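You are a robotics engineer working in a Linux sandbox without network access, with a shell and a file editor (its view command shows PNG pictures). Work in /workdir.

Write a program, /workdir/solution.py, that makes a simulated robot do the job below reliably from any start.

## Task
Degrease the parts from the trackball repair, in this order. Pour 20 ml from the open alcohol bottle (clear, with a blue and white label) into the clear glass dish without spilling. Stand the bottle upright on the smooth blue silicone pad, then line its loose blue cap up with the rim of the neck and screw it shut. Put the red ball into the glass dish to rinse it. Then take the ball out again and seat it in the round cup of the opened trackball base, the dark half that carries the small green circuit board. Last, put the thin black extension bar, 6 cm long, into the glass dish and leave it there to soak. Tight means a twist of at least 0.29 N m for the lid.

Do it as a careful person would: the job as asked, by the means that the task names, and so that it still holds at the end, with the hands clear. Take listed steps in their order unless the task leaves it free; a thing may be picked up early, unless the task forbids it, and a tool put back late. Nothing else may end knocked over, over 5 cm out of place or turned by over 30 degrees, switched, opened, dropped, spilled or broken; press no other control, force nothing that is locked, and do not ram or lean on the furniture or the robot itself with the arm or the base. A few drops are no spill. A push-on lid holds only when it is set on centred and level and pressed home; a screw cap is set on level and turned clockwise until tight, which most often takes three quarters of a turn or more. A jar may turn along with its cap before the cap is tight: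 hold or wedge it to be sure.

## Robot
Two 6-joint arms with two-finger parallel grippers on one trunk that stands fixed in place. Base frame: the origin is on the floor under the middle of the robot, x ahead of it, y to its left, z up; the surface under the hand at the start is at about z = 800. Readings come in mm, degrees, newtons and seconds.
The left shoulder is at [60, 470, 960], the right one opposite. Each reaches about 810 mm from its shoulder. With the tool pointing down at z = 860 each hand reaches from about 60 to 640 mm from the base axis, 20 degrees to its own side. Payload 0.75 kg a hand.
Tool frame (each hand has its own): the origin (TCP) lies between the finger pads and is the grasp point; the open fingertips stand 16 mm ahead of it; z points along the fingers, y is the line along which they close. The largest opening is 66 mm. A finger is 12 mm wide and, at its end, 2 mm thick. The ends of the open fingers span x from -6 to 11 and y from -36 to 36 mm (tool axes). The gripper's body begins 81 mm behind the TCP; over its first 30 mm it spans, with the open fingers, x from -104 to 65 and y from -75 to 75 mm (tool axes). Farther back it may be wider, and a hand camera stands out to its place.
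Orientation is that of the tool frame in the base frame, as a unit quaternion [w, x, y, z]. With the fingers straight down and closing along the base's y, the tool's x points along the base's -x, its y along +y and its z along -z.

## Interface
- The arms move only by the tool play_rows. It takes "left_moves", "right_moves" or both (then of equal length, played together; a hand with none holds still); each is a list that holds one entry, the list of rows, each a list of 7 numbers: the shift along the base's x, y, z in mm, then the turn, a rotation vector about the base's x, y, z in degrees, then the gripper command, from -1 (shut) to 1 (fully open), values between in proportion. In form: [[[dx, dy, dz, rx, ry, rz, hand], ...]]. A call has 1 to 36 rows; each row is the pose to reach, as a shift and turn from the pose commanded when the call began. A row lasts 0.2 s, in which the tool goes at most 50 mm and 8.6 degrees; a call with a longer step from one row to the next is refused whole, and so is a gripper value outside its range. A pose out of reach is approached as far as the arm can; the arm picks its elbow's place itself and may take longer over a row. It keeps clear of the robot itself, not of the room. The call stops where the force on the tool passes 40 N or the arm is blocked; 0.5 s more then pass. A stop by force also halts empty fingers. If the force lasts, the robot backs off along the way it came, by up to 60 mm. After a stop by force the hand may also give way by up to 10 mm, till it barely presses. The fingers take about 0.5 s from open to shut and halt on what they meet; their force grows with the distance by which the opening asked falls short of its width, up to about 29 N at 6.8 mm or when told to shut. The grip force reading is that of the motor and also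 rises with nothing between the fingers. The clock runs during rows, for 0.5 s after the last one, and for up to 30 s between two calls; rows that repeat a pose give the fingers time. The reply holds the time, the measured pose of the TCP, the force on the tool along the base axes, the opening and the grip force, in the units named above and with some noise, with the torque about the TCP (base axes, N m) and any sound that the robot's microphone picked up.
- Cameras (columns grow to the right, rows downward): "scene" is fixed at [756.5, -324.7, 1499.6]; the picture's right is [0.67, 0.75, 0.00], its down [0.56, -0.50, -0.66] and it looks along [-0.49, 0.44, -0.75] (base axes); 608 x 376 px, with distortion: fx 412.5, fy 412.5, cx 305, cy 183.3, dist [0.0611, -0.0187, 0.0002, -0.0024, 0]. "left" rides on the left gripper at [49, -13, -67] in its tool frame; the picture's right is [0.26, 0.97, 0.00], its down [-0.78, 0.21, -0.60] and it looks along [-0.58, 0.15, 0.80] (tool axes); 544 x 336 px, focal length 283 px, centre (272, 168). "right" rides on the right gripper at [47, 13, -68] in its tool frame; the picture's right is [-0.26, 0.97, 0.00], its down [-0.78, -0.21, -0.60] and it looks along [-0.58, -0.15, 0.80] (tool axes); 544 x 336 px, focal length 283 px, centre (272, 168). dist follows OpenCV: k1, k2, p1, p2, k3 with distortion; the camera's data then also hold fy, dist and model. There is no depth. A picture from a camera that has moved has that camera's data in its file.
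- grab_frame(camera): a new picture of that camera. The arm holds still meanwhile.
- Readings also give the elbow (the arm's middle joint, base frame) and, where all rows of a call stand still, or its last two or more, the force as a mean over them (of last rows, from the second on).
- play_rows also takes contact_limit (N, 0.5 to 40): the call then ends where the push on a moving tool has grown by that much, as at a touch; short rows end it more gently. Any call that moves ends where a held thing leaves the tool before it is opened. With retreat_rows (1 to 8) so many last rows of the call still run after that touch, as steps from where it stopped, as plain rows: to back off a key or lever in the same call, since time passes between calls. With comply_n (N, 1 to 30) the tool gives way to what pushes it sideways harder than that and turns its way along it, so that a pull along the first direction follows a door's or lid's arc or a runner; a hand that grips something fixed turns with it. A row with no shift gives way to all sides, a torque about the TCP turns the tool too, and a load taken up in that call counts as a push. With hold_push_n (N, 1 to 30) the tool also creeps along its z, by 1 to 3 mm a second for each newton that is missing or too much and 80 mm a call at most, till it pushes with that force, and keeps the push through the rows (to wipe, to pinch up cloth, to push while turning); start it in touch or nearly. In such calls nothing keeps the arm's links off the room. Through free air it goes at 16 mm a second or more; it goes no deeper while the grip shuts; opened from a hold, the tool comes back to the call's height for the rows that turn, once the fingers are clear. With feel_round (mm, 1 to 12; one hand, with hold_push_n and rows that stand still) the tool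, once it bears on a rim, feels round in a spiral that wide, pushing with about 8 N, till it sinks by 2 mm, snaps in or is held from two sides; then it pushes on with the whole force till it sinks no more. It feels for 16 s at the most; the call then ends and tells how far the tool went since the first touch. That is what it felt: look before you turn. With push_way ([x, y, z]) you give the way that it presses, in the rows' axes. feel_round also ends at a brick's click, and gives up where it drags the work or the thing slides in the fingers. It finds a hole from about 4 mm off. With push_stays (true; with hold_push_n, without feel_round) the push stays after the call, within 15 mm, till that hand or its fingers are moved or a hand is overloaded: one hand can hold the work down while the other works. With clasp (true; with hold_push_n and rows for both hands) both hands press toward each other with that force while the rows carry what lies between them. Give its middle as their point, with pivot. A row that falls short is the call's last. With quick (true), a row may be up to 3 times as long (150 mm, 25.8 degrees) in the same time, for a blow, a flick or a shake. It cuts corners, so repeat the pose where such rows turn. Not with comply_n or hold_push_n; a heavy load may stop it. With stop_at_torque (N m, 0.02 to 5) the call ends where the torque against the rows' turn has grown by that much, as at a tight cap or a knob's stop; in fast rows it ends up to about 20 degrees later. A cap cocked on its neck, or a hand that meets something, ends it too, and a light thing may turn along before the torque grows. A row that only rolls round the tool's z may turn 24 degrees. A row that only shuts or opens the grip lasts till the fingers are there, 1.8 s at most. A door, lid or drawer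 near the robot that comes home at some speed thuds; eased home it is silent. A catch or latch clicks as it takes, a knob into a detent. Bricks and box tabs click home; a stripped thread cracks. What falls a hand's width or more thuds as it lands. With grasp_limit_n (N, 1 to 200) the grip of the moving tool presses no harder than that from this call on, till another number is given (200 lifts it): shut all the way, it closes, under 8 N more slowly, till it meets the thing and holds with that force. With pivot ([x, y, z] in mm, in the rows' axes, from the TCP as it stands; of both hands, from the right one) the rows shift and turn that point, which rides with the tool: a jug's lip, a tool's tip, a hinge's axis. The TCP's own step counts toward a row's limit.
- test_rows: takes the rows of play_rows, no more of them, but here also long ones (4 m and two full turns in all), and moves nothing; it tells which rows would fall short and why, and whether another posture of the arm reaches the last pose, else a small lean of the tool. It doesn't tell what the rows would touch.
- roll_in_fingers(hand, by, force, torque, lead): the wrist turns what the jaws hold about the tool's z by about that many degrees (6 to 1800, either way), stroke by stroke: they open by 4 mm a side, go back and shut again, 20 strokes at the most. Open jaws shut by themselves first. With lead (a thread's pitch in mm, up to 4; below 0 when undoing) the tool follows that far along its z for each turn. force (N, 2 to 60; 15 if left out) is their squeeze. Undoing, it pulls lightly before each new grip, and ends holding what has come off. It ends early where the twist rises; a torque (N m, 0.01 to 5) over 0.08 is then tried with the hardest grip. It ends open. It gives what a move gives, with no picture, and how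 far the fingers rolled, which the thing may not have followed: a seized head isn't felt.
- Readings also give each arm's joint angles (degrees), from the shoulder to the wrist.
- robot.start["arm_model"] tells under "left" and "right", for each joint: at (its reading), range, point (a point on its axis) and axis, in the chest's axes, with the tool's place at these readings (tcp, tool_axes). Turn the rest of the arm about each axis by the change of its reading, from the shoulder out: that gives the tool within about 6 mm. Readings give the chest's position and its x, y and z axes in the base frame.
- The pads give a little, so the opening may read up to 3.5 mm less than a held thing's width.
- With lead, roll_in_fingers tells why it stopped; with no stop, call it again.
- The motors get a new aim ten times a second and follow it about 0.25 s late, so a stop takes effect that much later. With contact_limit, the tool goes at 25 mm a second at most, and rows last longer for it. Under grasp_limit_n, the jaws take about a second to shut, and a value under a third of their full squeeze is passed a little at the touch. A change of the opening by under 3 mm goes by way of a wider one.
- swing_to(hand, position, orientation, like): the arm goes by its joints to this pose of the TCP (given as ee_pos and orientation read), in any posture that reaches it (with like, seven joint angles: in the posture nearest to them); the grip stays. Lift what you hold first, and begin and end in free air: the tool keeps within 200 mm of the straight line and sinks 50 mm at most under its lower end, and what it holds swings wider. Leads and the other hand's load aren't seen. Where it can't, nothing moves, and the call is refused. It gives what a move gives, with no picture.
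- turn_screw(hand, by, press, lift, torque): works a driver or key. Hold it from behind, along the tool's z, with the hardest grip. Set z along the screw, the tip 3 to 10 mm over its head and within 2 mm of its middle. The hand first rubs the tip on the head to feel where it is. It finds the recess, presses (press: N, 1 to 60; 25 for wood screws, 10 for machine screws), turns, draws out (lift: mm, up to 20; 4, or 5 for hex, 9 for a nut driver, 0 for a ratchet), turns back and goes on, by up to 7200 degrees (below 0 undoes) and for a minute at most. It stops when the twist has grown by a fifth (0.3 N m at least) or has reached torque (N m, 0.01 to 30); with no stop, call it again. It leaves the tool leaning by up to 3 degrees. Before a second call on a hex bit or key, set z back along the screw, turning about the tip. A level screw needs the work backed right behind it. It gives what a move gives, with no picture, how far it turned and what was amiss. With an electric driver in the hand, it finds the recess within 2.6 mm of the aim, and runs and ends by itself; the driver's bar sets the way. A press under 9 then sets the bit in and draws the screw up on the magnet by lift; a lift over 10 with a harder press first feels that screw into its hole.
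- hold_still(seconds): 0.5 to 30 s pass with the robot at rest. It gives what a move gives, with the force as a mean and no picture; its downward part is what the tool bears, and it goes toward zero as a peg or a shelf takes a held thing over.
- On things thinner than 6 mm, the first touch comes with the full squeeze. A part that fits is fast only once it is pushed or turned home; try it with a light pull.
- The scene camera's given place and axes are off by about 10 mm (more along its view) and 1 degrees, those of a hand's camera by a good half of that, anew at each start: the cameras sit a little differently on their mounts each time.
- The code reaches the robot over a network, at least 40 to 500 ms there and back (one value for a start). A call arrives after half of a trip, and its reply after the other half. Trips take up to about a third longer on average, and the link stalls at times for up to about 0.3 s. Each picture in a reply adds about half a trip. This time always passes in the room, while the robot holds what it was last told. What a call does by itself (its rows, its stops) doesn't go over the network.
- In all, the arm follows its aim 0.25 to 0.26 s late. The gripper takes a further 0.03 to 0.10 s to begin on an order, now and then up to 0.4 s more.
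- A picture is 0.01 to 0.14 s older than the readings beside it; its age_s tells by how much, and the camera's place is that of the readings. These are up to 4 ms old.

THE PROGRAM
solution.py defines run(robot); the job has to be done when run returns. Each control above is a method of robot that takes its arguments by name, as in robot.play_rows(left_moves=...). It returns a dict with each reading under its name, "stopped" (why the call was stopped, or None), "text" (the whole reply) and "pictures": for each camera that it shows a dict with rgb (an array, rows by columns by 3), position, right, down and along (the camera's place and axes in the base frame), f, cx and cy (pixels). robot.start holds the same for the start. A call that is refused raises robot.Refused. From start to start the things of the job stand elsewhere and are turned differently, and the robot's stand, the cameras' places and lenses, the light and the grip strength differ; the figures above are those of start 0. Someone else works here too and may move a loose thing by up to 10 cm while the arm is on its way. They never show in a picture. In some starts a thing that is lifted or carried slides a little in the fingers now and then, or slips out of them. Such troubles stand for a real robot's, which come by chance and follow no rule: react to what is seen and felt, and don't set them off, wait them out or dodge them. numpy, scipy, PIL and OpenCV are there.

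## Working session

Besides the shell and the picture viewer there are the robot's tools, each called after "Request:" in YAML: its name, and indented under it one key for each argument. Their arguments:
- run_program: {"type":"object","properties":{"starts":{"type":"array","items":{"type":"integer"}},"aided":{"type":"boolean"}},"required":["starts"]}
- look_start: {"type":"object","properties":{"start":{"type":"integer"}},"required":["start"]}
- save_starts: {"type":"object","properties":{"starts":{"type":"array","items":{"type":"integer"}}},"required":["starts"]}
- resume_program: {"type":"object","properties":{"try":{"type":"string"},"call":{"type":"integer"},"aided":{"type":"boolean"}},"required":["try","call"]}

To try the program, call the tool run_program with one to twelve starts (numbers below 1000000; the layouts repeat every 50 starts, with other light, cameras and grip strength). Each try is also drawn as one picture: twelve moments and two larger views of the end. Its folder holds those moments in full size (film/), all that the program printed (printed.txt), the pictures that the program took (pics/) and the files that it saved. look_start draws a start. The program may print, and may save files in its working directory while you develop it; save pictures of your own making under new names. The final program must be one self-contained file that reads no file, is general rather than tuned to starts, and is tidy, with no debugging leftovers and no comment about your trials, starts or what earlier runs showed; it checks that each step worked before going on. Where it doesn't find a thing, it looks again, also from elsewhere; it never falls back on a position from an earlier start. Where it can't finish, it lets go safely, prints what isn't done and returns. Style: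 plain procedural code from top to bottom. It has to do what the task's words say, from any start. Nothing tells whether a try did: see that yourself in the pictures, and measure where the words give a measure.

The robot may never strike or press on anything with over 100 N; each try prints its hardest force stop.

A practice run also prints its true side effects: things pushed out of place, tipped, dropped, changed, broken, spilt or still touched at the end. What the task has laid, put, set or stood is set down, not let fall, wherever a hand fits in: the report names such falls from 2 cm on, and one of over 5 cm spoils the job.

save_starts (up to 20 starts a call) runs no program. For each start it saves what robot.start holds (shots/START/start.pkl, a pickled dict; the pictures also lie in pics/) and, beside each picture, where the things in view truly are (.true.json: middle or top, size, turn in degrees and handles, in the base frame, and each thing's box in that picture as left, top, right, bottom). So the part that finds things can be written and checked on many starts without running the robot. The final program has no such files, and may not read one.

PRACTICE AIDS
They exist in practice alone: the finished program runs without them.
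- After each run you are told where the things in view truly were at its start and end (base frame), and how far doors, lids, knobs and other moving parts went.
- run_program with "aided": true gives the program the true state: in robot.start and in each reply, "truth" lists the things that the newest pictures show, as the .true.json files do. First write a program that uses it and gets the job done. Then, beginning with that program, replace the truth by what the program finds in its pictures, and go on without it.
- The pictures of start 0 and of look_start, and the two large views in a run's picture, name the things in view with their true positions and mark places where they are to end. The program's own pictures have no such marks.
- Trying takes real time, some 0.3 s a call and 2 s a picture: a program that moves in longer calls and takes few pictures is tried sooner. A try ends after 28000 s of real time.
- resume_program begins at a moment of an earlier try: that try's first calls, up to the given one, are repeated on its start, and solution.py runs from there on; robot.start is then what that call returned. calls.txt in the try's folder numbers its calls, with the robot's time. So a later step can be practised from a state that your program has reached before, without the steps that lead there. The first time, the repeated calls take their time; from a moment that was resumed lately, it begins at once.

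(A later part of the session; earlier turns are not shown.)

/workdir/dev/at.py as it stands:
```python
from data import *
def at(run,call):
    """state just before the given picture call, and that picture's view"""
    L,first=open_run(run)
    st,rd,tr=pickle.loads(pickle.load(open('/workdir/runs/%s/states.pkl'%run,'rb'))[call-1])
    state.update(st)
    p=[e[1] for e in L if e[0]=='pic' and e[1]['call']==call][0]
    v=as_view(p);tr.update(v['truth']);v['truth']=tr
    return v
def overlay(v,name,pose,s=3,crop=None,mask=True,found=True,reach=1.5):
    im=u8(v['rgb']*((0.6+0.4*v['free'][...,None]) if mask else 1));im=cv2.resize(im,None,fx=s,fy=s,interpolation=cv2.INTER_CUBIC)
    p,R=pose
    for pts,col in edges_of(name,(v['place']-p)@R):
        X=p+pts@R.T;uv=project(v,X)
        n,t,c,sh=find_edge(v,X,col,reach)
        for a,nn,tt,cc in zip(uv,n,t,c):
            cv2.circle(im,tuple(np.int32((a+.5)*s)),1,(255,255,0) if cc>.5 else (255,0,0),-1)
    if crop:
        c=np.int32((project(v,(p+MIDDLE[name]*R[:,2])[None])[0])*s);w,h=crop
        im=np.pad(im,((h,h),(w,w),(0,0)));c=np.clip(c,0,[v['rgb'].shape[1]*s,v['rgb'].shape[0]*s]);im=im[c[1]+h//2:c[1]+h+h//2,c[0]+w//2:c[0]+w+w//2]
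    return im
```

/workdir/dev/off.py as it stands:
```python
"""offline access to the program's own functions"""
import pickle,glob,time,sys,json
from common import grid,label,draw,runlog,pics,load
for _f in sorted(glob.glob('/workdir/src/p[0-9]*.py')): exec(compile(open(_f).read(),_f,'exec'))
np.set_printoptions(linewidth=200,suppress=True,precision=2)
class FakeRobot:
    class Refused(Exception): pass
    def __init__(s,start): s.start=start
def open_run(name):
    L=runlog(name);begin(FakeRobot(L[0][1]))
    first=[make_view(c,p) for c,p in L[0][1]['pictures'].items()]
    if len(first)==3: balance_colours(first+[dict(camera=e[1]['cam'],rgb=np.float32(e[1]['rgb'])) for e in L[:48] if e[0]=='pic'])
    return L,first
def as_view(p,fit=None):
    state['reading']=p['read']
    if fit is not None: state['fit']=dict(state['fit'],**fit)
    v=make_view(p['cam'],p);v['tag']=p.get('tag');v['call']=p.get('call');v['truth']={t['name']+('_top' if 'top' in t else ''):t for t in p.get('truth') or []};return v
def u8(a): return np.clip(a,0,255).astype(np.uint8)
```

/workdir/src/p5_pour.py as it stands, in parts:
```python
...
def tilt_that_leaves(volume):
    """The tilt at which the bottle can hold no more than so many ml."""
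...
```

Request:
run_program:
  starts: [139,118,111,114,119,122,127,135]
  aided: true

```text
start 139: the program ran to its end; ended at 681 s after 388 calls; force stops 0; side effects: none; picture: runs/033_start139/film.png
truly, at the start (base frame, mm): alcohol bottle middle [298.0, -3.0, 854.0], turned 117.0 degrees; glass dish middle [413.0, -33.0, 811.0], turned 157.0 degrees; blue silicone pad top [420.0, 200.0, 803.0], turned -90.0 degrees; red trackball ball middle [500.0, -140.0, 824.0], turned -90.0 degrees; trackball's ball cup top [591.0, 95.0, 807.0], turned -90.0 degrees; black extension bar middle [558.0, 0.0, 807.0], turned -90.0 degrees; small white dish middle [500.0, -140.0, 810.0], turned -90.0 degrees; lid middle [460.0, 70.0, 808.0], turned -90.0 degrees; blue silicone pad middle [420.0, 200.0, 801.0], turned -90.0 degrees; battery test button middle [512.0, -200.0, 819.0], slid to -0.0 (shut 0.0, open 2.0); battery tester middle [550.0, -200.0, 816.0], turned -90.0 degrees; grey and purple screwdriver middle [645.0, -34.0, 814.0], turned 97.0 degrees; trackball base middle [614.0, 79.0, 814.0], turned -90.0 degrees
truly, at the end (base frame, mm): alcohol bottle middle [406.0, 175.0, 857.0], turned 107.0 degrees; glass dish middle [413.0, -33.0, 811.0], turned 157.0 degrees; blue silicone pad top [421.0, 199.0, 803.0], turned -90.0 degrees; red trackball ball middle [592.0, 95.0, 824.0], turned -89.0 degrees; trackball's ball cup top [592.0, 95.0, 807.0], turned -90.0 degrees; black extension bar middle [416.0, -26.0, 808.0], turned -177.0 degrees; lid middle [406.0, 175.0, 907.0], turned 21.0 degrees; blue silicone pad middle [421.0, 199.0, 801.0], turned -90.0 degrees; charge button middle [540.0, -500.0, 825.0], slid to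 -0.0 (shut 0.0, open 2.0); battery test button middle [512.0, -200.0, 819.0], slid to -0.0 (shut 0.0, open 2.0); cooling fan rotor middle [560.0, -340.0, 810.0], turned to -0.0 degrees (shut 0.0, open 360.0); small cooling fan middle [560.0, -340.0, 809.0], turned -90.0 degrees; battery charger middle [570.0, -480.0, 819.0], turned -90.0 degrees; rechargeable battery middle [516.0, -600.0, 811.0], turned -90.0 degrees; small white dish middle [500.0, -140.0, 810.0], turned -90.0 degrees; battery tester middle [550.0, -200.0, 816.0], turned -90.0 degrees
truly, parts that move: battery test button slides from 0 (shut) to 2 (open) mm: -0 at the start, -0 to -0 on the way, -0 at the end; charge button slides from 0 (shut) to 2 (open) mm: -0 at the start, -0 to -0 on the way, -0 at the end; cooling fan rotor turns from 0 (shut) to 360 (open) degrees: -0 at the start, -0 to -0 on the way, -0 at the end; scroll wheel turns from 0 (shut) to 360 (open) degrees: 0 at the start, 0 to 0 on the way, 0 at the end; battery tester contact slides from 0 (shut) to 3 (open) mm: -0 at the start, -0 to -0 on the way, -0 at the end; crocodile clip jaw turns from 0 (shut) to 24 (open) degrees: -0 at the start, -0 to -0 on the way, -0 at the end; button board screw turns from 0 (shut) to 360 (open) degrees: 360 at the start, 360 to 360 on the way, 360 at the end; red tactile button slides from 0 (shut) to 0 (open) mm: -0 at the start, -0 to -0 on the way, -0 at the end
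Poured 20.0 ml.
The job is done.

start 118: the program ran to its end; ended at 684 s after 407 calls; force stops 0; side effects: none; picture: runs/033_start118/film.png
truly, at the start (base frame, mm): alcohol bottle middle [262.0, 95.0, 854.0], turned -104.0 degrees; glass dish middle [310.0, -46.0, 811.0], turned -155.0 degrees; blue silicone pad top [420.0, 200.0, 803.0], turned -90.0 degrees; red trackball ball middle [500.0, -140.0, 824.0], turned -90.0 degrees; trackball's ball cup top [591.0, 95.0, 807.0], turned -90.0 degrees; black extension bar middle [558.0, 0.0, 807.0], turned -90.0 degrees; blue silicone pad middle [420.0, 200.0, 801.0], turned -90.0 degrees; lid middle [460.0, 70.0, 808.0], turned -90.0 degrees; small white dish middle [500.0, -140.0, 810.0], turned -90.0 degrees; battery test button middle [512.0, -200.0, 819.0], slid to -0.0 (shut 0.0, open 2.0); battery tester middle [550.0, -200.0, 816.0], turned -90.0 degrees; trackball base middle [614.0, 79.0, 814.0], turned -90.0 degrees
truly, at the end (base frame, mm): alcohol bottle middle [409.0, 174.0, 857.0], turned -121.0 degrees; glass dish middle [324.0, -113.0, 811.0], turned -155.0 degrees; blue silicone pad top [420.0, 200.0, 803.0], turned -90.0 degrees; red trackball ball middle [591.0, 99.0, 824.0], turned -14.0 degrees; trackball's ball cup top [591.0, 99.0, 807.0], turned -91.0 degrees; black extension bar middle [321.0, -115.0, 808.0], turned -66.0 degrees; lid middle [409.0, 174.0, 907.0], turned 32.0 degrees; blue silicone pad middle [420.0, 200.0, 801.0], turned -90.0 degrees; battery test button middle [512.0, -200.0, 819.0], slid to -0.0 (shut 0.0, open 2.0); cooling fan rotor middle [560.0, -340.0, 810.0], turned to -0.0 degrees (shut 0.0, open 360.0); small cooling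 fan middle [560.0, -340.0, 809.0], turned -90.0 degrees; battery charger middle [570.0, -480.0, 819.0], turned -90.0 degrees; rechargeable battery middle [516.0, -600.0, 811.0], turned -90.0 degrees; small white dish middle [500.0, -140.0, 810.0], turned -90.0 degrees; battery tester middle [550.0, -200.0, 816.0], turned -90.0 degrees; rechargeable battery middle [538.0, -600.0, 811.0], turned -90.0 degrees
truly, parts that move: battery test button slides from 0 (shut) to 2 (open) mm: -0 at the start, -0 to -0 on the way, -0 at the end; cooling fan rotor turns from 0 (shut) to 360 (open) degrees: -0 at the start, -0 to -0 on the way, -0 at the end; scroll wheel turns from 0 (shut) to 360 (open) degrees: 0 at the start, 0 to 0 on the way, 0 at the end; battery tester contact slides from 0 (shut) to 3 (open) mm: -0 at the start, -0 to -0 on the way, -0 at the end; crocodile clip jaw turns from 0 (shut) to 24 (open) degrees: -0 at the start, -0 to -0 on the way, -0 at the end; button board screw turns from 0 (shut) to 360 (open) degrees: 360 at the start, 360 to 360 on the way, 360 at the end; red tactile button slides from 0 (shut) to 0 (open) mm: -0 at the start, -0 to -0 on the way, -0 at the end; near board screw turns from 0 (shut) to 360 (open) degrees: 360 at the start, 360 to 360 on the way, 360 at the end
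Poured 23.0 ml.
The job is done.

start 111: the program ran to its end; ended at 676 s after 384 calls; force stops 0; side effects: none; picture: runs/033_start111/film.png
truly, at the start (base frame, mm): alcohol bottle middle [304.0, 108.0, 854.0], turned 137.0 degrees; glass dish middle [361.0, -143.0, 811.0], turned 115.0 degrees; blue silicone pad top [420.0, 150.0, 803.0], turned -90.0 degrees; red trackball ball middle [500.0, -190.0, 824.0], turned -90.0 degrees; trackball's ball cup top [591.0, 45.0, 807.0], turned -90.0 degrees; black extension bar middle [558.0, -50.0, 807.0], turned -90.0 degrees; blue silicone pad middle [420.0, 150.0, 801.0], turned -90.0 degrees; small white dish middle [500.0, -190.0, 810.0], turned -90.0 degrees; lid middle [460.0, 20.0, 808.0], turned -90.0 degrees; battery test button middle [512.0, -250.0, 819.0], slid to -0.0 (shut 0.0, open 2.0); battery tester contact middle [548.0, -250.0, 828.0], slid to -0.0 (shut 0.0, open 3.0); battery tester middle [550.0, -250.0, 816.0], turned -90.0 degrees; grey and purple screwdriver middle [645.0, -84.0, 814.0], turned 97.0 degrees; trackball base middle [614.0, 29.0, 814.0], turned -90.0 degrees; small cooling fan middle [560.0, -390.0, 809.0], turned -90.0 degrees; green grid mat middle [651.0, 99.0, 801.0], turned -90.0 degrees
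truly, at the end (base frame, mm): alcohol bottle middle [413.0, 142.0, 857.0], turned 125.0 degrees; glass dish middle [362.0, -143.0, 811.0], turned 115.0 degrees; blue silicone pad top [420.0, 150.0, 803.0], turned -90.0 degrees; red trackball ball middle [592.0, 49.0, 824.0], turned -61.0 degrees; trackball's ball cup top [592.0, 49.0, 807.0], turned -91.0 degrees; black extension bar middle [363.0, -145.0, 808.0], turned -72.0 degrees; lid middle [413.0, 142.0, 907.0], turned 15.0 degrees; battery test button middle [512.0, -250.0, 819.0], slid to -0.0 (shut 0.0, open 2.0); blue silicone pad middle [420.0, 150.0, 801.0], turned -90.0 degrees; cooling fan rotor middle [560.0, -390.0, 810.0], turned to -0.0 degrees (shut 0.0, open 360.0); battery tester contact middle [548.0, -250.0, 828.0], slid to -0.0 (shut 0.0, open 3.0); small cooling fan middle [560.0, -390.0, 809.0], turned -90.0 degrees; small white dish middle [500.0, -190.0, 810.0], turned -90.0 degrees; battery tester middle [550.0, -250.0, 816.0], turned -90.0 degrees
truly, parts that move: battery test button slides from 0 (shut) to 2 (open) mm: -0 at the start, -0 to -0 on the way, -0 at the end; battery tester contact slides from 0 (shut) to 3 (open) mm: -0 at the start, -0 to -0 on the way, -0 at the end; scroll wheel turns from 0 (shut) to 360 (open) degrees: 0 at the start, 0 to 0 on the way, 0 at the end; crocodile clip jaw turns from 0 (shut) to 24 (open) degrees: -0 at the start, -0 to -0 on the way, -0 at the end; cooling fan rotor turns from 0 (shut) to 360 (open) degrees: -0 at the start, -0 to -0 on the way, -0 at the end; button board screw turns from 0 (shut) to 360 (open) degrees: 360 at the start, 360 to 360 on the way, 360 at the end; red tactile button slides from 0 (shut) to 0 (open)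 mm: -0 at the start, -0 to -0 on the way, -0 at the end; near board screw turns from 0 (shut) to 360 (open) degrees: 360 at the start, 360 to 360 on the way, 360 at the end
Poured 20.2 ml.
The job is done.

start 114: the program ran to its end; ended at 657 s after 400 calls; force stops 0; side effects: none; picture: runs/033_start114/film.png
truly, at the start (base frame, mm): alcohol bottle middle [291.0, 78.0, 854.0], turned -65.0 degrees; glass dish middle [348.0, -110.0, 811.0], turned -64.0 degrees; blue silicone pad top [420.0, 150.0, 803.0], turned -90.0 degrees; red trackball ball middle [500.0, -190.0, 824.0], turned -90.0 degrees; trackball's ball cup top [591.0, 45.0, 807.0], turned -90.0 degrees; black extension bar middle [558.0, -50.0, 807.0], turned -90.0 degrees; small white dish middle [500.0, -190.0, 810.0], turned -90.0 degrees; battery test button middle [512.0, -250.0, 819.0], slid to -0.0 (shut 0.0, open 2.0); lid middle [460.0, 20.0, 808.0], turned -90.0 degrees; blue silicone pad middle [420.0, 150.0, 801.0], turned -90.0 degrees; battery tester middle [550.0, -250.0, 816.0], turned -90.0 degrees; grey and purple screwdriver middle [645.0, -84.0, 814.0], turned 97.0 degrees; cooling fan rotor middle [560.0, -390.0, 810.0], turned to -0.0 degrees (shut 0.0, open 360.0); small cooling fan middle [560.0, -390.0, 809.0], turned -90.0 degrees; trackball base middle [614.0, 29.0, 814.0], turned -90.0 degrees; steel screw dish middle [665.0, -285.0, 809.0], turned -90.0 degrees
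truly, at the end (base frame, mm): alcohol bottle middle [411.0, 137.0, 857.0], turned -84.0 degrees; glass dish middle [348.0, -110.0, 811.0], turned -64.0 degrees; blue silicone pad top [420.0, 150.0, 803.0], turned -90.0 degrees; red trackball ball middle [591.0, 45.0, 824.0], turned -88.0 degrees; trackball's ball cup top [591.0, 45.0, 807.0], turned -90.0 degrees; black extension bar middle [349.0, -107.0, 808.0], turned -72.0 degrees; lid middle [411.0, 137.0, 907.0], turned 6.0 degrees; battery test button middle [512.0, -250.0, 819.0], slid to -0.0 (shut 0.0, open 2.0); blue silicone pad middle [420.0, 150.0, 801.0], turned -90.0 degrees; cooling fan rotor middle [560.0, -390.0, 810.0], turned to -0.0 degrees (shut 0.0, open 360.0); small cooling fan middle [560.0, -390.0, 809.0], turned -90.0 degrees; small white dish middle [500.0, -190.0, 810.0], turned -90.0 degrees; battery tester middle [550.0, -250.0, 816.0], turned -90.0 degrees; battery charger middle [570.0, -530.0, 819.0], turned -90.0 degrees
truly, parts that move: battery test button slides from 0 (shut) to 2 (open) mm: -0 at the start, -0 to -0 on the way, -0 at the end; cooling fan rotor turns from 0 (shut) to 360 (open) degrees: -0 at the start, -0 to -0 on the way, -0 at the end; crocodile clip jaw turns from 0 (shut) to 24 (open) degrees: -0 at the start, -0 to -0 on the way, -0 at the end; scroll wheel turns from 0 (shut) to 360 (open) degrees: 0 at the start, 0 to 0 on the way, 0 at the end; battery tester contact slides from 0 (shut) to 3 (open) mm: -0 at the start, -0 to -0 on the way, -0 at the end; button board screw turns from 0 (shut) to 360 (open) degrees: 360 at the start, 360 to 360 on the way, 360 at the end; red tactile button slides from 0 (shut) to 0 (open) mm: -0 at the start,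 -0 to -0 on the way, -0 at the end; near board screw turns from 0 (shut) to 360 (open) degrees: 360 at the start, 360 to 360 on the way, 360 at the end
Poured 21.9 ml.
The job is done.

start 119: the program ran to its end; ended at 611 s after 365 calls; force stops 0; side effects: none; picture: runs/033_start119/film.png
truly, at the start (base frame, mm): alcohol bottle middle [350.0, -104.0, 854.0], turned -132.0 degrees; glass dish middle [447.0, -60.0, 811.0], turned -9.0 degrees; blue silicone pad top [420.0, 150.0, 803.0], turned -90.0 degrees; red trackball ball middle [500.0, -190.0, 824.0], turned -90.0 degrees; trackball's ball cup top [591.0, 45.0, 807.0], turned -90.0 degrees; black extension bar middle [558.0, -50.0, 807.0], turned -90.0 degrees; blue silicone pad middle [420.0, 150.0, 801.0], turned -90.0 degrees; lid middle [460.0, 20.0, 808.0], turned -90.0 degrees; small white dish middle [500.0, -190.0, 810.0], turned -90.0 degrees; battery test button middle [512.0, -250.0, 819.0], slid to -0.0 (shut 0.0, open 2.0); trackball base middle [614.0, 29.0, 814.0], turned -90.0 degrees; battery tester middle [550.0, -250.0, 816.0], turned -90.0 degrees; green grid mat middle [651.0, 99.0, 801.0], turned -90.0 degrees; grey and purple screwdriver middle [645.0, -84.0, 814.0], turned 97.0 degrees; steel crocodile clip middle [685.0, 150.0, 813.0], turned -90.0 degrees; scroll wheel middle [702.0, 68.0, 821.0], turned to 0.0 degrees (shut 0.0, open 360.0)
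truly, at the end (base frame, mm): alcohol bottle middle [415.0, 139.0, 857.0], turned -124.0 degrees; glass dish middle [447.0, -60.0, 811.0], turned -9.0 degrees; blue silicone pad top [421.0, 150.0, 803.0], turned -90.0 degrees; red trackball ball middle [591.0, 45.0, 824.0], turned -25.0 degrees; trackball's ball cup top [591.0, 45.0, 807.0], turned -90.0 degrees; black extension bar middle [448.0, -57.0, 808.0], turned -74.0 degrees; lid middle [415.0, 139.0, 907.0], turned 31.0 degrees; battery test button middle [512.0, -250.0, 819.0], slid to -0.0 (shut 0.0, open 2.0); blue silicone pad middle [421.0, 150.0, 801.0], turned -90.0 degrees; cooling fan rotor middle [560.0, -390.0, 810.0], turned to -0.0 degrees (shut 0.0, open 360.0); small cooling fan middle [560.0, -390.0, 809.0], turned -90.0 degrees; small white dish middle [500.0, -190.0, 810.0], turned -90.0 degrees; charge button middle [540.0, -550.0, 825.0], slid to -0.0 (shut 0.0, open 2.0); battery tester middle [550.0, -250.0, 816.0], turned -90.0 degrees; battery charger middle [570.0, -530.0, 819.0], turned -90.0 degrees
truly, parts that move: battery test button slides from 0 (shut) to 2 (open) mm: -0 at the start, -0 to -0 on the way, -0 at the end; scroll wheel turns from 0 (shut) to 360 (open) degrees: 0 at the start, 0 to 0 on the way, 0 at the end; cooling fan rotor turns from 0 (shut) to 360 (open) degrees: -0 at the start, -0 to -0 on the way, -0 at the end; charge button slides from 0 (shut) to 2 (open) mm: -0 at the start, -0 to -0 on the way, -0 at the end; crocodile clip jaw turns from 0 (shut) to 24 (open) degrees: -0 at the start, -0 to -0 on the way, -0 at the end; battery tester contact slides from 0 (shut) to 3 (open) mm: -0 at the start, -0 to -0 on the way, -0 at the end; button board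 screw turns from 0 (shut) to 360 (open) degrees: 360 at the start, 360 to 360 on the way, 360 at the end; red tactile button slides from 0 (shut) to 0 (open) mm: -0 at the start, -0 to -0 on the way, -0 at the end
Poured 20.0 ml.
The job is done.

start 122: the program ran to its end; ended at 671 s after 398 calls; force stops 0; side effects: none; picture: runs/033_start122/film.png
truly, at the start (base frame, mm): alcohol bottle middle [368.0, 44.0, 854.0], turned 12.0 degrees; glass dish middle [326.0, -118.0, 811.0], turned -31.0 degrees; blue silicone pad top [420.0, 150.0, 803.0], turned -90.0 degrees; red trackball ball middle [500.0, -190.0, 824.0], turned -90.0 degrees; trackball's ball cup top [591.0, 45.0, 807.0], turned -90.0 degrees; black extension bar middle [558.0, -50.0, 807.0], turned -90.0 degrees; blue silicone pad middle [420.0, 150.0, 801.0], turned -90.0 degrees; lid middle [460.0, 20.0, 808.0], turned -90.0 degrees; small white dish middle [500.0, -190.0, 810.0], turned -90.0 degrees; battery test button middle [512.0, -250.0, 819.0], slid to -0.0 (shut 0.0, open 2.0); battery tester contact middle [548.0, -250.0, 828.0], slid to -0.0 (shut 0.0, open 3.0); battery tester middle [550.0, -250.0, 816.0], turned -90.0 degrees; trackball base middle [614.0, 29.0, 814.0], turned -90.0 degrees; grey and purple screwdriver middle [645.0, -84.0, 814.0], turned 97.0 degrees; green grid mat middle [651.0, 99.0, 801.0], turned -90.0 degrees; small cooling fan middle [560.0, -390.0, 809.0], turned -90.0 degrees
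truly, at the end (base frame, mm): alcohol bottle middle [415.0, 142.0, 857.0], turned 2.0 degrees; glass dish middle [326.0, -118.0, 811.0], turned -31.0 degrees; blue silicone pad top [420.0, 150.0, 803.0], turned -90.0 degrees; red trackball ball middle [591.0, 45.0, 824.0], turned -4.0 degrees; trackball's ball cup top [591.0, 45.0, 807.0], turned -90.0 degrees; black extension bar middle [326.0, -117.0, 808.0], turned -67.0 degrees; lid middle [415.0, 142.0, 907.0], turned 17.0 degrees; battery test button middle [512.0, -250.0, 819.0], slid to -0.0 (shut 0.0, open 2.0); blue silicone pad middle [420.0, 150.0, 801.0], turned -90.0 degrees; battery tester contact middle [548.0, -250.0, 828.0], slid to -0.0 (shut 0.0, open 3.0); cooling fan rotor middle [560.0, -390.0, 810.0], turned to -0.0 degrees (shut 0.0, open 360.0); small white dish middle [500.0, -190.0, 810.0], turned -90.0 degrees; small cooling fan middle [560.0, -390.0, 809.0], turned -90.0 degrees; battery tester middle [550.0, -250.0, 816.0], turned -90.0 degrees; battery charger middle [570.0, -530.0, 819.0], turned -90.0 degrees
truly, parts that move: battery test button slides from 0 (shut) to 2 (open) mm: -0 at the start, -0 to -0 on the way, -0 at the end; battery tester contact slides from 0 (shut) to 3 (open) mm: -0 at the start, -0 to -0 on the way, -0 at the end; scroll wheel turns from 0 (shut) to 360 (open) degrees: 0 at the start, 0 to 0 on the way, 0 at the end; crocodile clip jaw turns from 0 (shut) to 24 (open) degrees: -0 at the start, -0 to -0 on the way, -0 at the end; cooling fan rotor turns from 0 (shut) to 360 (open) degrees: -0 at the start, -0 to -0 on the way, -0 at the end; button board screw turns from 0 (shut) to 360 (open) degrees: 360 at the start, 360 to 360 on the way, 360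 at the end; left silver button slides from 0 (shut) to 0 (open) mm: -0 at the start, -0 to -0 on the way, -0 at the end; red tactile button slides from 0 (shut) to 0 (open) mm: -0 at the start, -0 to -0 on the way, -0 at the end
Poured 19.4 ml.
The job is done.

start 127: the program ran to its end; ended at 753 s after 392 calls; force stops 0; side effects: none; picture: runs/033_start127/film.png
truly, at the start (base frame, mm): alcohol bottle middle [353.0, -11.0, 854.0], turned -33.0 degrees; glass dish middle [317.0, -129.0, 811.0], turned -59.0 degrees; blue silicone pad top [420.0, 150.0, 803.0], turned -90.0 degrees; red trackball ball middle [500.0, -190.0, 824.0], turned -90.0 degrees; trackball's ball cup top [591.0, 45.0, 807.0], turned -90.0 degrees; black extension bar middle [558.0, -50.0, 807.0], turned -90.0 degrees; blue silicone pad middle [420.0, 150.0, 801.0], turned -90.0 degrees; battery test button middle [512.0, -250.0, 819.0], slid to -0.0 (shut 0.0, open 2.0); lid middle [460.0, 20.0, 808.0], turned -90.0 degrees; small white dish middle [500.0, -190.0, 810.0], turned -90.0 degrees; battery tester middle [550.0, -250.0, 816.0], turned -90.0 degrees; cooling fan rotor middle [560.0, -390.0, 810.0], turned to -0.0 degrees (shut 0.0, open 360.0); small cooling fan middle [560.0, -390.0, 809.0], turned -90.0 degrees; trackball base middle [614.0, 29.0, 814.0], turned -90.0 degrees; grey and purple screwdriver middle [645.0, -84.0, 814.0], turned 97.0 degrees; steel screw dish middle [665.0, -285.0, 809.0], turned -90.0 degrees
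truly, at the end (base frame, mm): alcohol bottle middle [416.0, 143.0, 857.0], turned -35.0 degrees; glass dish middle [318.0, -130.0, 811.0], turned -59.0 degrees; blue silicone pad top [421.0, 150.0, 803.0], turned -90.0 degrees; red trackball ball middle [592.0, 45.0, 824.0], turned -82.0 degrees; trackball's ball cup top [592.0, 45.0, 807.0], turned -90.0 degrees; black extension bar middle [317.0, -128.0, 808.0], turned -67.0 degrees; lid middle [416.0, 143.0, 907.0], turned 28.0 degrees; battery test button middle [512.0, -250.0, 819.0], slid to -0.0 (shut 0.0, open 2.0); blue silicone pad middle [421.0, 150.0, 801.0], turned -90.0 degrees; cooling fan rotor middle [560.0, -390.0, 810.0], turned to -0.0 degrees (shut 0.0, open 360.0); small cooling fan middle [560.0, -390.0, 809.0], turned -90.0 degrees; small white dish middle [500.0, -190.0, 810.0], turned -90.0 degrees; battery tester middle [550.0, -250.0, 816.0], turned -90.0 degrees; charge button middle [540.0, -550.0, 825.0], slid to -0.0 (shut 0.0, open 2.0); battery charger middle [570.0, -530.0, 819.0], turned -90.0 degrees
truly, parts that move: battery test button slides from 0 (shut) to 2 (open) mm: -0 at the start, -0 to -0 on the way, -0 at the end; cooling fan rotor turns from 0 (shut) to 360 (open) degrees: -0 at the start, -0 to -0 on the way, -0 at the end; crocodile clip jaw turns from 0 (shut) to 24 (open) degrees: -0 at the start, -0 to -0 on the way, -0 at the end; charge button slides from 0 (shut) to 2 (open) mm: -0 at the start, -0 to -0 on the way, -0 at the end; scroll wheel turns from 0 (shut) to 360 (open) degrees: 0 at the start, 0 to 0 on the way, 0 at the end; battery tester contact slides from 0 (shut) to 3 (open) mm: -0 at the start, -0 to -0 on the way, -0 at the end; button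 board screw turns from 0 (shut) to 360 (open) degrees: 360 at the start, 360 to 360 on the way, 360 at the end; left silver button slides from 0 (shut) to 0 (open) mm: -0 at the start, -0 to -0 on the way, -0 at the end
Poured 22.4 ml.
The job is done.

start 135: the program ran to its end; ended at 713 s after 360 calls; force stops 0; side effects: none; picture: runs/033_start135/film.png
truly, at the start (base frame, mm): alcohol bottle middle [328.0, 2.0, 854.0], turned 163.0 degrees; glass dish middle [324.0, -120.0, 811.0], turned 45.0 degrees; blue silicone pad top [420.0, 150.0, 803.0], turned -90.0 degrees; red trackball ball middle [500.0, -190.0, 824.0], turned -90.0 degrees; trackball's ball cup top [591.0, 45.0, 807.0], turned -90.0 degrees; black extension bar middle [558.0, -50.0, 807.0], turned -90.0 degrees; blue silicone pad middle [420.0, 150.0, 801.0], turned -90.0 degrees; lid middle [460.0, 20.0, 808.0], turned -90.0 degrees; trackball base middle [614.0, 29.0, 814.0], turned -90.0 degrees; small white dish middle [500.0, -190.0, 810.0], turned -90.0 degrees; green grid mat middle [651.0, 99.0, 801.0], turned -90.0 degrees; battery test button middle [512.0, -250.0, 819.0], slid to -0.0 (shut 0.0, open 2.0); crocodile clip jaw middle [685.0, 147.0, 816.0], turned to -0.0 degrees (shut 0.0, open 24.0); battery tester contact middle [548.0, -250.0, 828.0], slid to -0.0 (shut 0.0, open 3.0); grey and purple screwdriver middle [645.0, -84.0, 814.0], turned 97.0 degrees; scroll wheel middle [702.0, 68.0, 821.0], turned to 0.0 degrees (shut 0.0, open 360.0)
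truly, at the end (base frame, mm): alcohol bottle middle [412.0, 136.0, 857.0], turned 158.0 degrees; glass dish middle [326.0, -118.0, 811.0], turned 45.0 degrees; blue silicone pad top [421.0, 150.0, 803.0], turned -90.0 degrees; red trackball ball middle [591.0, 45.0, 824.0], turned -3.0 degrees; trackball's ball cup top [591.0, 45.0, 807.0], turned -90.0 degrees; black extension bar middle [328.0, -119.0, 808.0], turned -67.0 degrees; lid middle [412.0, 137.0, 907.0], turned 14.0 degrees; battery test button middle [512.0, -250.0, 819.0], slid to -0.0 (shut 0.0, open 2.0); blue silicone pad middle [421.0, 150.0, 801.0], turned -90.0 degrees; cooling fan rotor middle [560.0, -390.0, 810.0], turned to -0.0 degrees (shut 0.0, open 360.0); small cooling fan middle [560.0, -390.0, 809.0], turned -90.0 degrees; battery tester contact middle [548.0, -250.0, 828.0], slid to -0.0 (shut 0.0, open 3.0); small white dish middle [500.0, -190.0, 810.0], turned -90.0 degrees; battery tester middle [550.0, -250.0, 816.0], turned -90.0 degrees; battery charger middle [570.0, -530.0, 819.0], turned -90.0 degrees
truly, parts that move: battery test button slides from 0 (shut) to 2 (open) mm: -0 at the start, -0 to -0 on the way, -0 at the end; crocodile clip jaw turns from 0 (shut) to 24 (open) degrees: -0 at the start, -0 to -0 on the way, -0 at the end; battery tester contact slides from 0 (shut) to 3 (open) mm: -0 at the start, -0 to -0 on the way, -0 at the end; scroll wheel turns from 0 (shut) to 360 (open) degrees: 0 at the start, 0 to 0 on the way, 0 at the end; cooling fan rotor turns from 0 (shut) to 360 (open) degrees: -0 at the start, -0 to -0 on the way, -0 at the end; power supply switch turns from -12 (shut) to 12 (open) degrees: -12 at the start, -12 to -12 on the way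, -12 at the end; button board screw turns from 0 (shut) to 360 (open) degrees: 360 at the start, 360 to 360 on the way, 360 at the end; red tactile button slides from 0 (shut) to 0 (open) mm: -0 at the start, -0 to -0 on the way, -0 at the end
Poured 19.4 ml.
The job is done.
```

```bash
cd /workdir/dev; cat lv.sh; cat pours.py; ./lv.sh 033 | cut -c1-600
```

```text
#!/bin/bash
for d in /workdir/runs/$1*; do echo -n "== ${d##*start} "; grep -E "^< measure_fill|  level|^< watch" $d/out.txt | awk '{ if ($1=="level") printf "%s@%s ", $4,substr($6,2,3); else if ($2=="measure_fill") printf "FILL %.1f | ", $3; }'; echo; done
import glob,sys,numpy as np
from off import tilt_that_leaves
R=[]
for pat in sys.argv[1:]:
  for d in sorted(glob.glob('/workdir/runs/%s*'%pat)):
    fills=[];lv=[];ev=[]
    for l in open(d+'/out.txt'):
        w=l.split()
        if w[:2]==['<','measure_fill']:
            if lv: ev.append((fills[0],fills[0]-float(w[2]),np.array(lv)));lv=[]
            fills.append(float(w[2]))
        if w[:1]==['level']: lv.append((float(w[2]),float(w[3]),float(w[5])))
    for k,(f0,p,lv) in enumerate(ev):
        t=lv[:,2].max();dwell=lv[-1,0]-lv[lv[:,2]>t-.3,0].min()
        vols=np.arange(10,30,.05);m=vols[np.argmin([abs(tilt_that_leaves(f0-v)-t) for v in vols])]
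        print(d.split('/')[-1],k,'fill %.1f poured %.1f dish %.1f model %.1f tilt %.2f dwell %.1f zeros %d'%(f0,p,lv[-2:,1].mean(),m,t,dwell,(lv[-8:,1]==0).sum()));R.append((p,lv[-2:,1].mean(),m,dwell))
R=np.array(R);print('poured-dish',(R[:,0]-R[:,1]).mean(),(R[:,0]-R[:,1]).std(),'poured-model',(R[:,0]-R[:,2]).mean(),(R[:,0]-R[:,2]).std())
for w in (.2,.35,.5): e=R[:,0]-(1-w)*R[:,1]-w*R[:,2];print(w,e.mean().round(2),e.std().round(2))
== 111 FILL 78.6 | 5.4@1.4 5.9@1.9 5.4@1.9 10.5@1.9 8.1@2.4 9.8@2.4 12.7@2.4 13.2@2.9 12.3@2.9 12.7@2.9 14.7@2.9 16.7@3.3 16.4@3.3 20.1@3.3 20.6@3.4 FILL 58.3 | 
== 114 FILL 78.8 | 3.7@1.3 3.9@1.8 5.1@1.8 10.5@1.8 8.3@2.1 10.3@2.1 10.3@2.3 15.2@2.7 17.9@2.8 17.6@2.8 18.6@3.0 18.4@3.0 19.1@3.1 18.4@3.1 18.6@3.5 18.4@3.4 17.6@3.7 18.1@4.0 19.1@4.0 21.3@4.2 23.8@4.2 FILL 56.9 | 
== 118 FILL 78.8 | 0.0@1.6 8.1@1.5 8.3@1.5 9.3@1.8 6.6@1.8 7.8@1.9 9.3@1.9 10.3@2.2 9.8@2.4 10.3@2.4 13.0@2.6 12.7@2.7 13.7@2.8 17.2@3.0 16.7@3.2 16.2@3.2 18.6@3.5 19.6@3.5 18.9@3.9 23.3@4.3 FILL 55.8 | 
== 119 FILL 78.6 | 0.0@1.8 6.9@1.8 5.4@1.8 6.4@2.2 11.3@2.2 15.7@2.2 18.1@2.3 16.9@2.7 18.4@2.7 18.9@2.7 19.6@3.4 20.6@3.4 FILL 58.6 | 
== 122 FILL 78.8 | 5.9@1.3 5.4@1.3 0.0@1.8 9.8@1.8 9.8@1.8 12.5@1.9 9.3@2.2 15.2@2.2 14.7@2.2 16.7@2.9 17.4@2.9 19.6@2.9 18.1@3.0 19.4@3.0 FILL 59.4 | 
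== 127 FILL 78.6 | 4.9@1.2 5.6@1.8 6.9@1.7 7.1@1.7 5.6@1.9 9.8@2.4 9.6@2.4 13.7@2.4 12.0@2.4 15.4@2.6 16.7@2.6 16.9@3.4 18.1@3.4 17.6@3.4 17.6@3.4 18.1@3.5 17.6@3.5 17.6@3.9 18.1@3.9 18.9@4.1 23.0@4.3 23.3@4.3 FILL 56.1 | 
== 135 FILL 78.6 | 3.4@1.6 9.8@1.6 14.7@1.6 11.5@2.0 13.5@2.0 14.7@2.0 15.7@2.0 18.1@2.4 19.4@2.4 19.6@2.6 FILL 59.2 | 
== 139 FILL 78.6 | 4.2@1.3 3.9@1.6 5.9@1.6 7.4@1.7 7.4@2.1 6.4@2.1 8.8@2.2 7.8@2.7 9.8@2.7 9.8@2.7 14.0@3.1 14.2@3.1 17.6@3.1 17.6@3.2 17.6@3.7 19.1@3.7 20.8@3.7 19.6@4.3 FILL 58.6 | 
```

```bash
cd /workdir/dev; python3 pours.py 02[4-9] 03 2>&1 | tail -80; python3 -c "
from off import tilt_that_leaves
for v in (16,18,19,20,21,22,23): print(v,tilt_that_leaves(78.6-v))"
```

```text
024_start21 0 fill 78.6 poured 18.8 dish 17.4 model 25.1 tilt 84.03 dwell 3.5 zeros 0
024_start24 0 fill 78.6 poured 19.7 dish 19.6 model 22.8 tilt 83.45 dwell 2.7 zeros 0
024_start25 0 fill 78.8 poured 21.3 dish 18.6 model 24.7 tilt 83.85 dwell 2.8 zeros 0
024_start26 0 fill 78.8 poured 18.6 dish 19.9 model 22.1 tilt 83.22 dwell 5.8 zeros 1
024_start32 0 fill 78.3 poured 18.6 dish 16.6 model 24.0 tilt 83.81 dwell 1.6 zeros 0
024_start37 0 fill 78.8 poured 17.5 dish 16.4 model 22.0 tilt 83.18 dwell 0.0 zeros 0
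024_start37 1 fill 78.8 poured 19.1 dish 17.1 model 20.3 tilt 82.76 dwell 3.9 zeros 0
024_start38 0 fill 78.3 poured 16.1 dish 19.9 model 20.2 tilt 82.89 dwell 6.8 zeros 0
024_start38 1 fill 78.3 poured 18.8 dish 18.1 model 27.2 tilt 84.62 dwell 1.3 zeros 0
024_start39 0 fill 78.3 poured 19.4 dish 19.9 model 20.0 tilt 82.83 dwell 9.2 zeros 0
027_start27 0 fill 78.6 poured 18.6 dish 19.6 model 22.9 tilt 83.47 dwell 1.5 zeros 0
027_start28 0 fill 78.6 poured 18.8 dish 20.9 model 22.5 tilt 83.38 dwell 0.0 zeros 2
027_start29 0 fill 78.6 poured 20.5 dish 21.8 model 26.0 tilt 84.24 dwell 0.0 zeros 2
027_start30 0 fill 78.6 poured 20.8 dish 19.6 model 22.6 tilt 83.41 dwell 2.6 zeros 0
027_start31 0 fill 78.8 poured 21.9 dish 21.1 model 25.9 tilt 84.15 dwell 0.0 zeros 0
027_start33 0 fill 78.6 poured 21.1 dish 20.4 model 23.4 tilt 83.59 dwell 4.1 zeros 0
027_start34 0 fill 78.6 poured 17.5 dish 19.6 model 22.8 tilt 83.45 dwell 4.3 zeros 0
027_start34 1 fill 78.6 poured 23.0 dish 22.8 model 26.7 tilt 84.41 dwell 1.8 zeros 0
027_start35 0 fill 78.0 poured 18.6 dish 20.4 model 18.2 tilt 82.45 dwell 5.0 zeros 0
027_start36 0 fill 78.8 poured 20.2 dish 19.9 model 21.7 tilt 83.11 dwell 5.5 zeros 0
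028_start53 0 fill 78.6 poured 20.8 dish 20.5 model 24.4 tilt 83.85 dwell 1.7 zeros 0
028_start57 0 fill 78.6 poured 21.3 dish 21.2 model 26.0 tilt 84.24 dwell 2.9 zeros 0
028_start61 0 fill 78.6 poured 20.0 dish 21.6 model 22.8 tilt 83.46 dwell 2.7 zeros 0
028_start79 0 fill 78.6 poured 20.0 dish 21.9 model 24.0 tilt 83.76 dwell 6.0 zeros 0
028_start84 0 fill 78.8 poured 21.9 dish 20.6 model 24.8 tilt 83.87 dwell 0.0 zeros 0
028_start88 0 fill 78.3 poured 20.5 dish 20.2 model 25.2 tilt 84.11 dwell 0.0 zeros 0
Traceback (most recent call last):
  File "/workdir/dev/pours.py", line 7, in <module>
    for l in open(d+'/out.txt'):
             ~~~~^^^^^^^^^^^^^^
FileNotFoundError: [Errno 2] No such file or directory: '/workdir/runs/029_start100/out.txt'
16 81.7719448410993
18 82.26600403241186
19 82.51267324437892
20 82.7591848377707
21 83.00559868937978
22 83.2519733351918
23 83.49836674311341
```

```bash
cd /workdir/dev; python3 pours.py 03 2>&1 | tail -40; cat dishds.py | head -60; cat off.py
```

```text
030_start100 0 fill 78.6 poured 20.2 dish 20.1 model 23.6 tilt 83.64 dwell 2.8 zeros 0
030_start104 0 fill 78.6 poured 19.7 dish 20.1 model 24.1 tilt 83.77 dwell 4.0 zeros 0
030_start108 0 fill 77.7 poured 19.7 dish 21.2 model 20.7 tilt 83.13 dwell 2.5 zeros 0
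031_start103 0 fill 78.6 poured 19.7 dish 19.5 model 22.5 tilt 83.37 dwell 4.7 zeros 0
031_start104 0 fill 78.6 poured 21.3 dish 21.6 model 26.8 tilt 84.43 dwell 4.1 zeros 0
031_start106 0 fill 78.6 poured 20.0 dish 20.0 model 24.1 tilt 83.77 dwell 2.6 zeros 0
031_start113 0 fill 77.7 poured 20.2 dish 20.2 model 20.2 tilt 83.02 dwell 1.8 zeros 0
031_start116 0 fill 78.6 poured 21.3 dish 19.4 model 25.3 tilt 84.06 dwell 2.7 zeros 0
031_start120 0 fill 77.7 poured 20.0 dish 20.9 model 24.3 tilt 84.02 dwell 4.2 zeros 0
031_start125 0 fill 79.1 poured 21.1 dish 23.4 model 27.3 tilt 84.42 dwell 2.5 zeros 0
031_start139 0 fill 78.0 poured 20.5 dish 22.1 model 22.4 tilt 83.50 dwell 2.9 zeros 0
032_start106 0 fill 78.6 poured 20.5 dish 20.1 model 24.6 tilt 83.91 dwell 2.6 zeros 0
032_start117 0 fill 78.8 poured 22.2 dish 21.2 model 23.4 tilt 83.53 dwell 1.7 zeros 0
032_start118 0 fill 78.8 poured 20.8 dish 20.1 model 25.3 tilt 84.01 dwell 2.6 zeros 0
032_start126 0 fill 77.7 poured 20.2 dish 20.9 model 25.4 tilt 84.31 dwell 3.9 zeros 0
032_start132 0 fill 78.6 poured 21.9 dish 22.8 model 26.2 tilt 84.30 dwell 4.3 zeros 0
032_start139 0 fill 78.3 poured 19.1 dish 20.3 model 21.5 tilt 83.20 dwell 5.5 zeros 0
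033_start111 0 fill 78.6 poured 20.2 dish 20.4 model 22.8 tilt 83.46 dwell 4.2 zeros 0
033_start114 0 fill 78.8 poured 21.9 dish 22.6 model 26.2 tilt 84.23 dwell 3.7 zeros 0
033_start118 0 fill 78.8 poured 23.0 dish 21.1 model 26.7 tilt 84.34 dwell 0.0 zeros 0
033_start119 0 fill 78.6 poured 20.0 dish 20.1 model 22.7 tilt 83.44 dwell 1.3 zeros 0
033_start122 0 fill 78.8 poured 19.4 dish 18.8 model 21.6 tilt 83.09 dwell 5.0 zeros 0
033_start127 0 fill 78.6 poured 22.4 dish 23.1 model 26.4 tilt 84.35 dwell 3.5 zeros 0
033_start135 0 fill 78.6 poured 19.4 dish 19.5 model 19.5 tilt 82.63 dwell 3.6 zeros 0
033_start139 0 fill 78.6 poured 20.0 dish 20.2 model 26.5 tilt 84.37 dwell 0.0 zeros 0
poured-dish -0.19386829637716219 0.9706079486898997 poured-model -3.3938682963773603 1.6897740075335035
0.2 -0.83 0.88
0.35 -1.31 0.91
0.5 -1.79 1.02
from at import *
import os
out=pickle.load(open('/tmp/dishds.pkl','rb')) if os.path.exists('/tmp/dishds.pkl') else {}
for pat in sys.argv[1:]:
  for d in sorted(glob.glob('/workdir/runs/%s*'%pat)):
    r=d.split('/')[-1]
    if (r,0) in out: continue
    fills=[];lv=[];ev=[];dish=None
    for l in open(d+'/out.txt'):
        w=l.replace('[',' ').replace(']',' ').split()
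        if w[:2]==['<','measure_fill']:
            if lv: ev.append((fills[0]-float(w[2]),np.array(lv),dish));lv=[]
            fills.append(float(w[2]))
        if w[:1]==['level']: lv.append((int(w[1]),float(w[2]),float(w[3]),float(w[5])))
        if w[:1]==['fit'] and w[2:4]==['dish','l'] and not lv: dish=(int(w[1]),np.array(w[4:7],float)-[0,0,11])
    L,_=open_run(r);S=pickle.load(open(d+'/states.pkl','rb'));P={e[1]['call']:e[1] for e in L if e[0]=='pic'}
    for k,(p,lv,dish) in enumerate(ev):
        V=[]
        for c in [dish[0],*lv[:,0].astype(int)]:
            st,rd,tr=pickle.loads(S[c-1]);state.update(st);v=as_view(P[c]);v['rgb']=u8(v['rgb']);v['free']=v['free'].astype(np.uint8);V.append(v)
        out[r,k]=dict(poured=p,lv=lv,dish=dish[1],V=V,things=st['things'])
pickle.dump(out,open('/tmp/dishds.pkl','wb'))
print(len(out),{k:v for k,v in V[-1]['truth']['glass dish'].items()})
"""offline access to the program's own functions"""
import pickle,glob,time,sys,json
from common import grid,label,draw,runlog,pics,load
for _f in sorted(glob.glob('/workdir/src/p[0-9]*.py')): exec(compile(open(_f).read(),_f,'exec'))
np.set_printoptions(linewidth=200,suppress=True,precision=2)
class FakeRobot:
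    class Refused(Exception): pass
    def __init__(s,start): s.start=start
def open_run(name):
    L=runlog(name);begin(FakeRobot(L[0][1]))
    first=[make_view(c,p) for c,p in L[0][1]['pictures'].items()]
    if len(first)==3: balance_colours(first+[dict(camera=e[1]['cam'],rgb=np.float32(e[1]['rgb'])) for e in L[:48] if e[0]=='pic'])
    return L,first
def as_view(p,fit=None):
    state['reading']=p['read']
    if fit is not None: state['fit']=dict(state['fit'],**fit)
    v=make_view(p['cam'],p);v['tag']=p.get('tag');v['call']=p.get('call');v['truth']={t['name']+('_top' if 'top' in t else ''):t for t in p.get('truth') or []};return v
def u8(a): return np.clip(a,0,255).astype(np.uint8)
```

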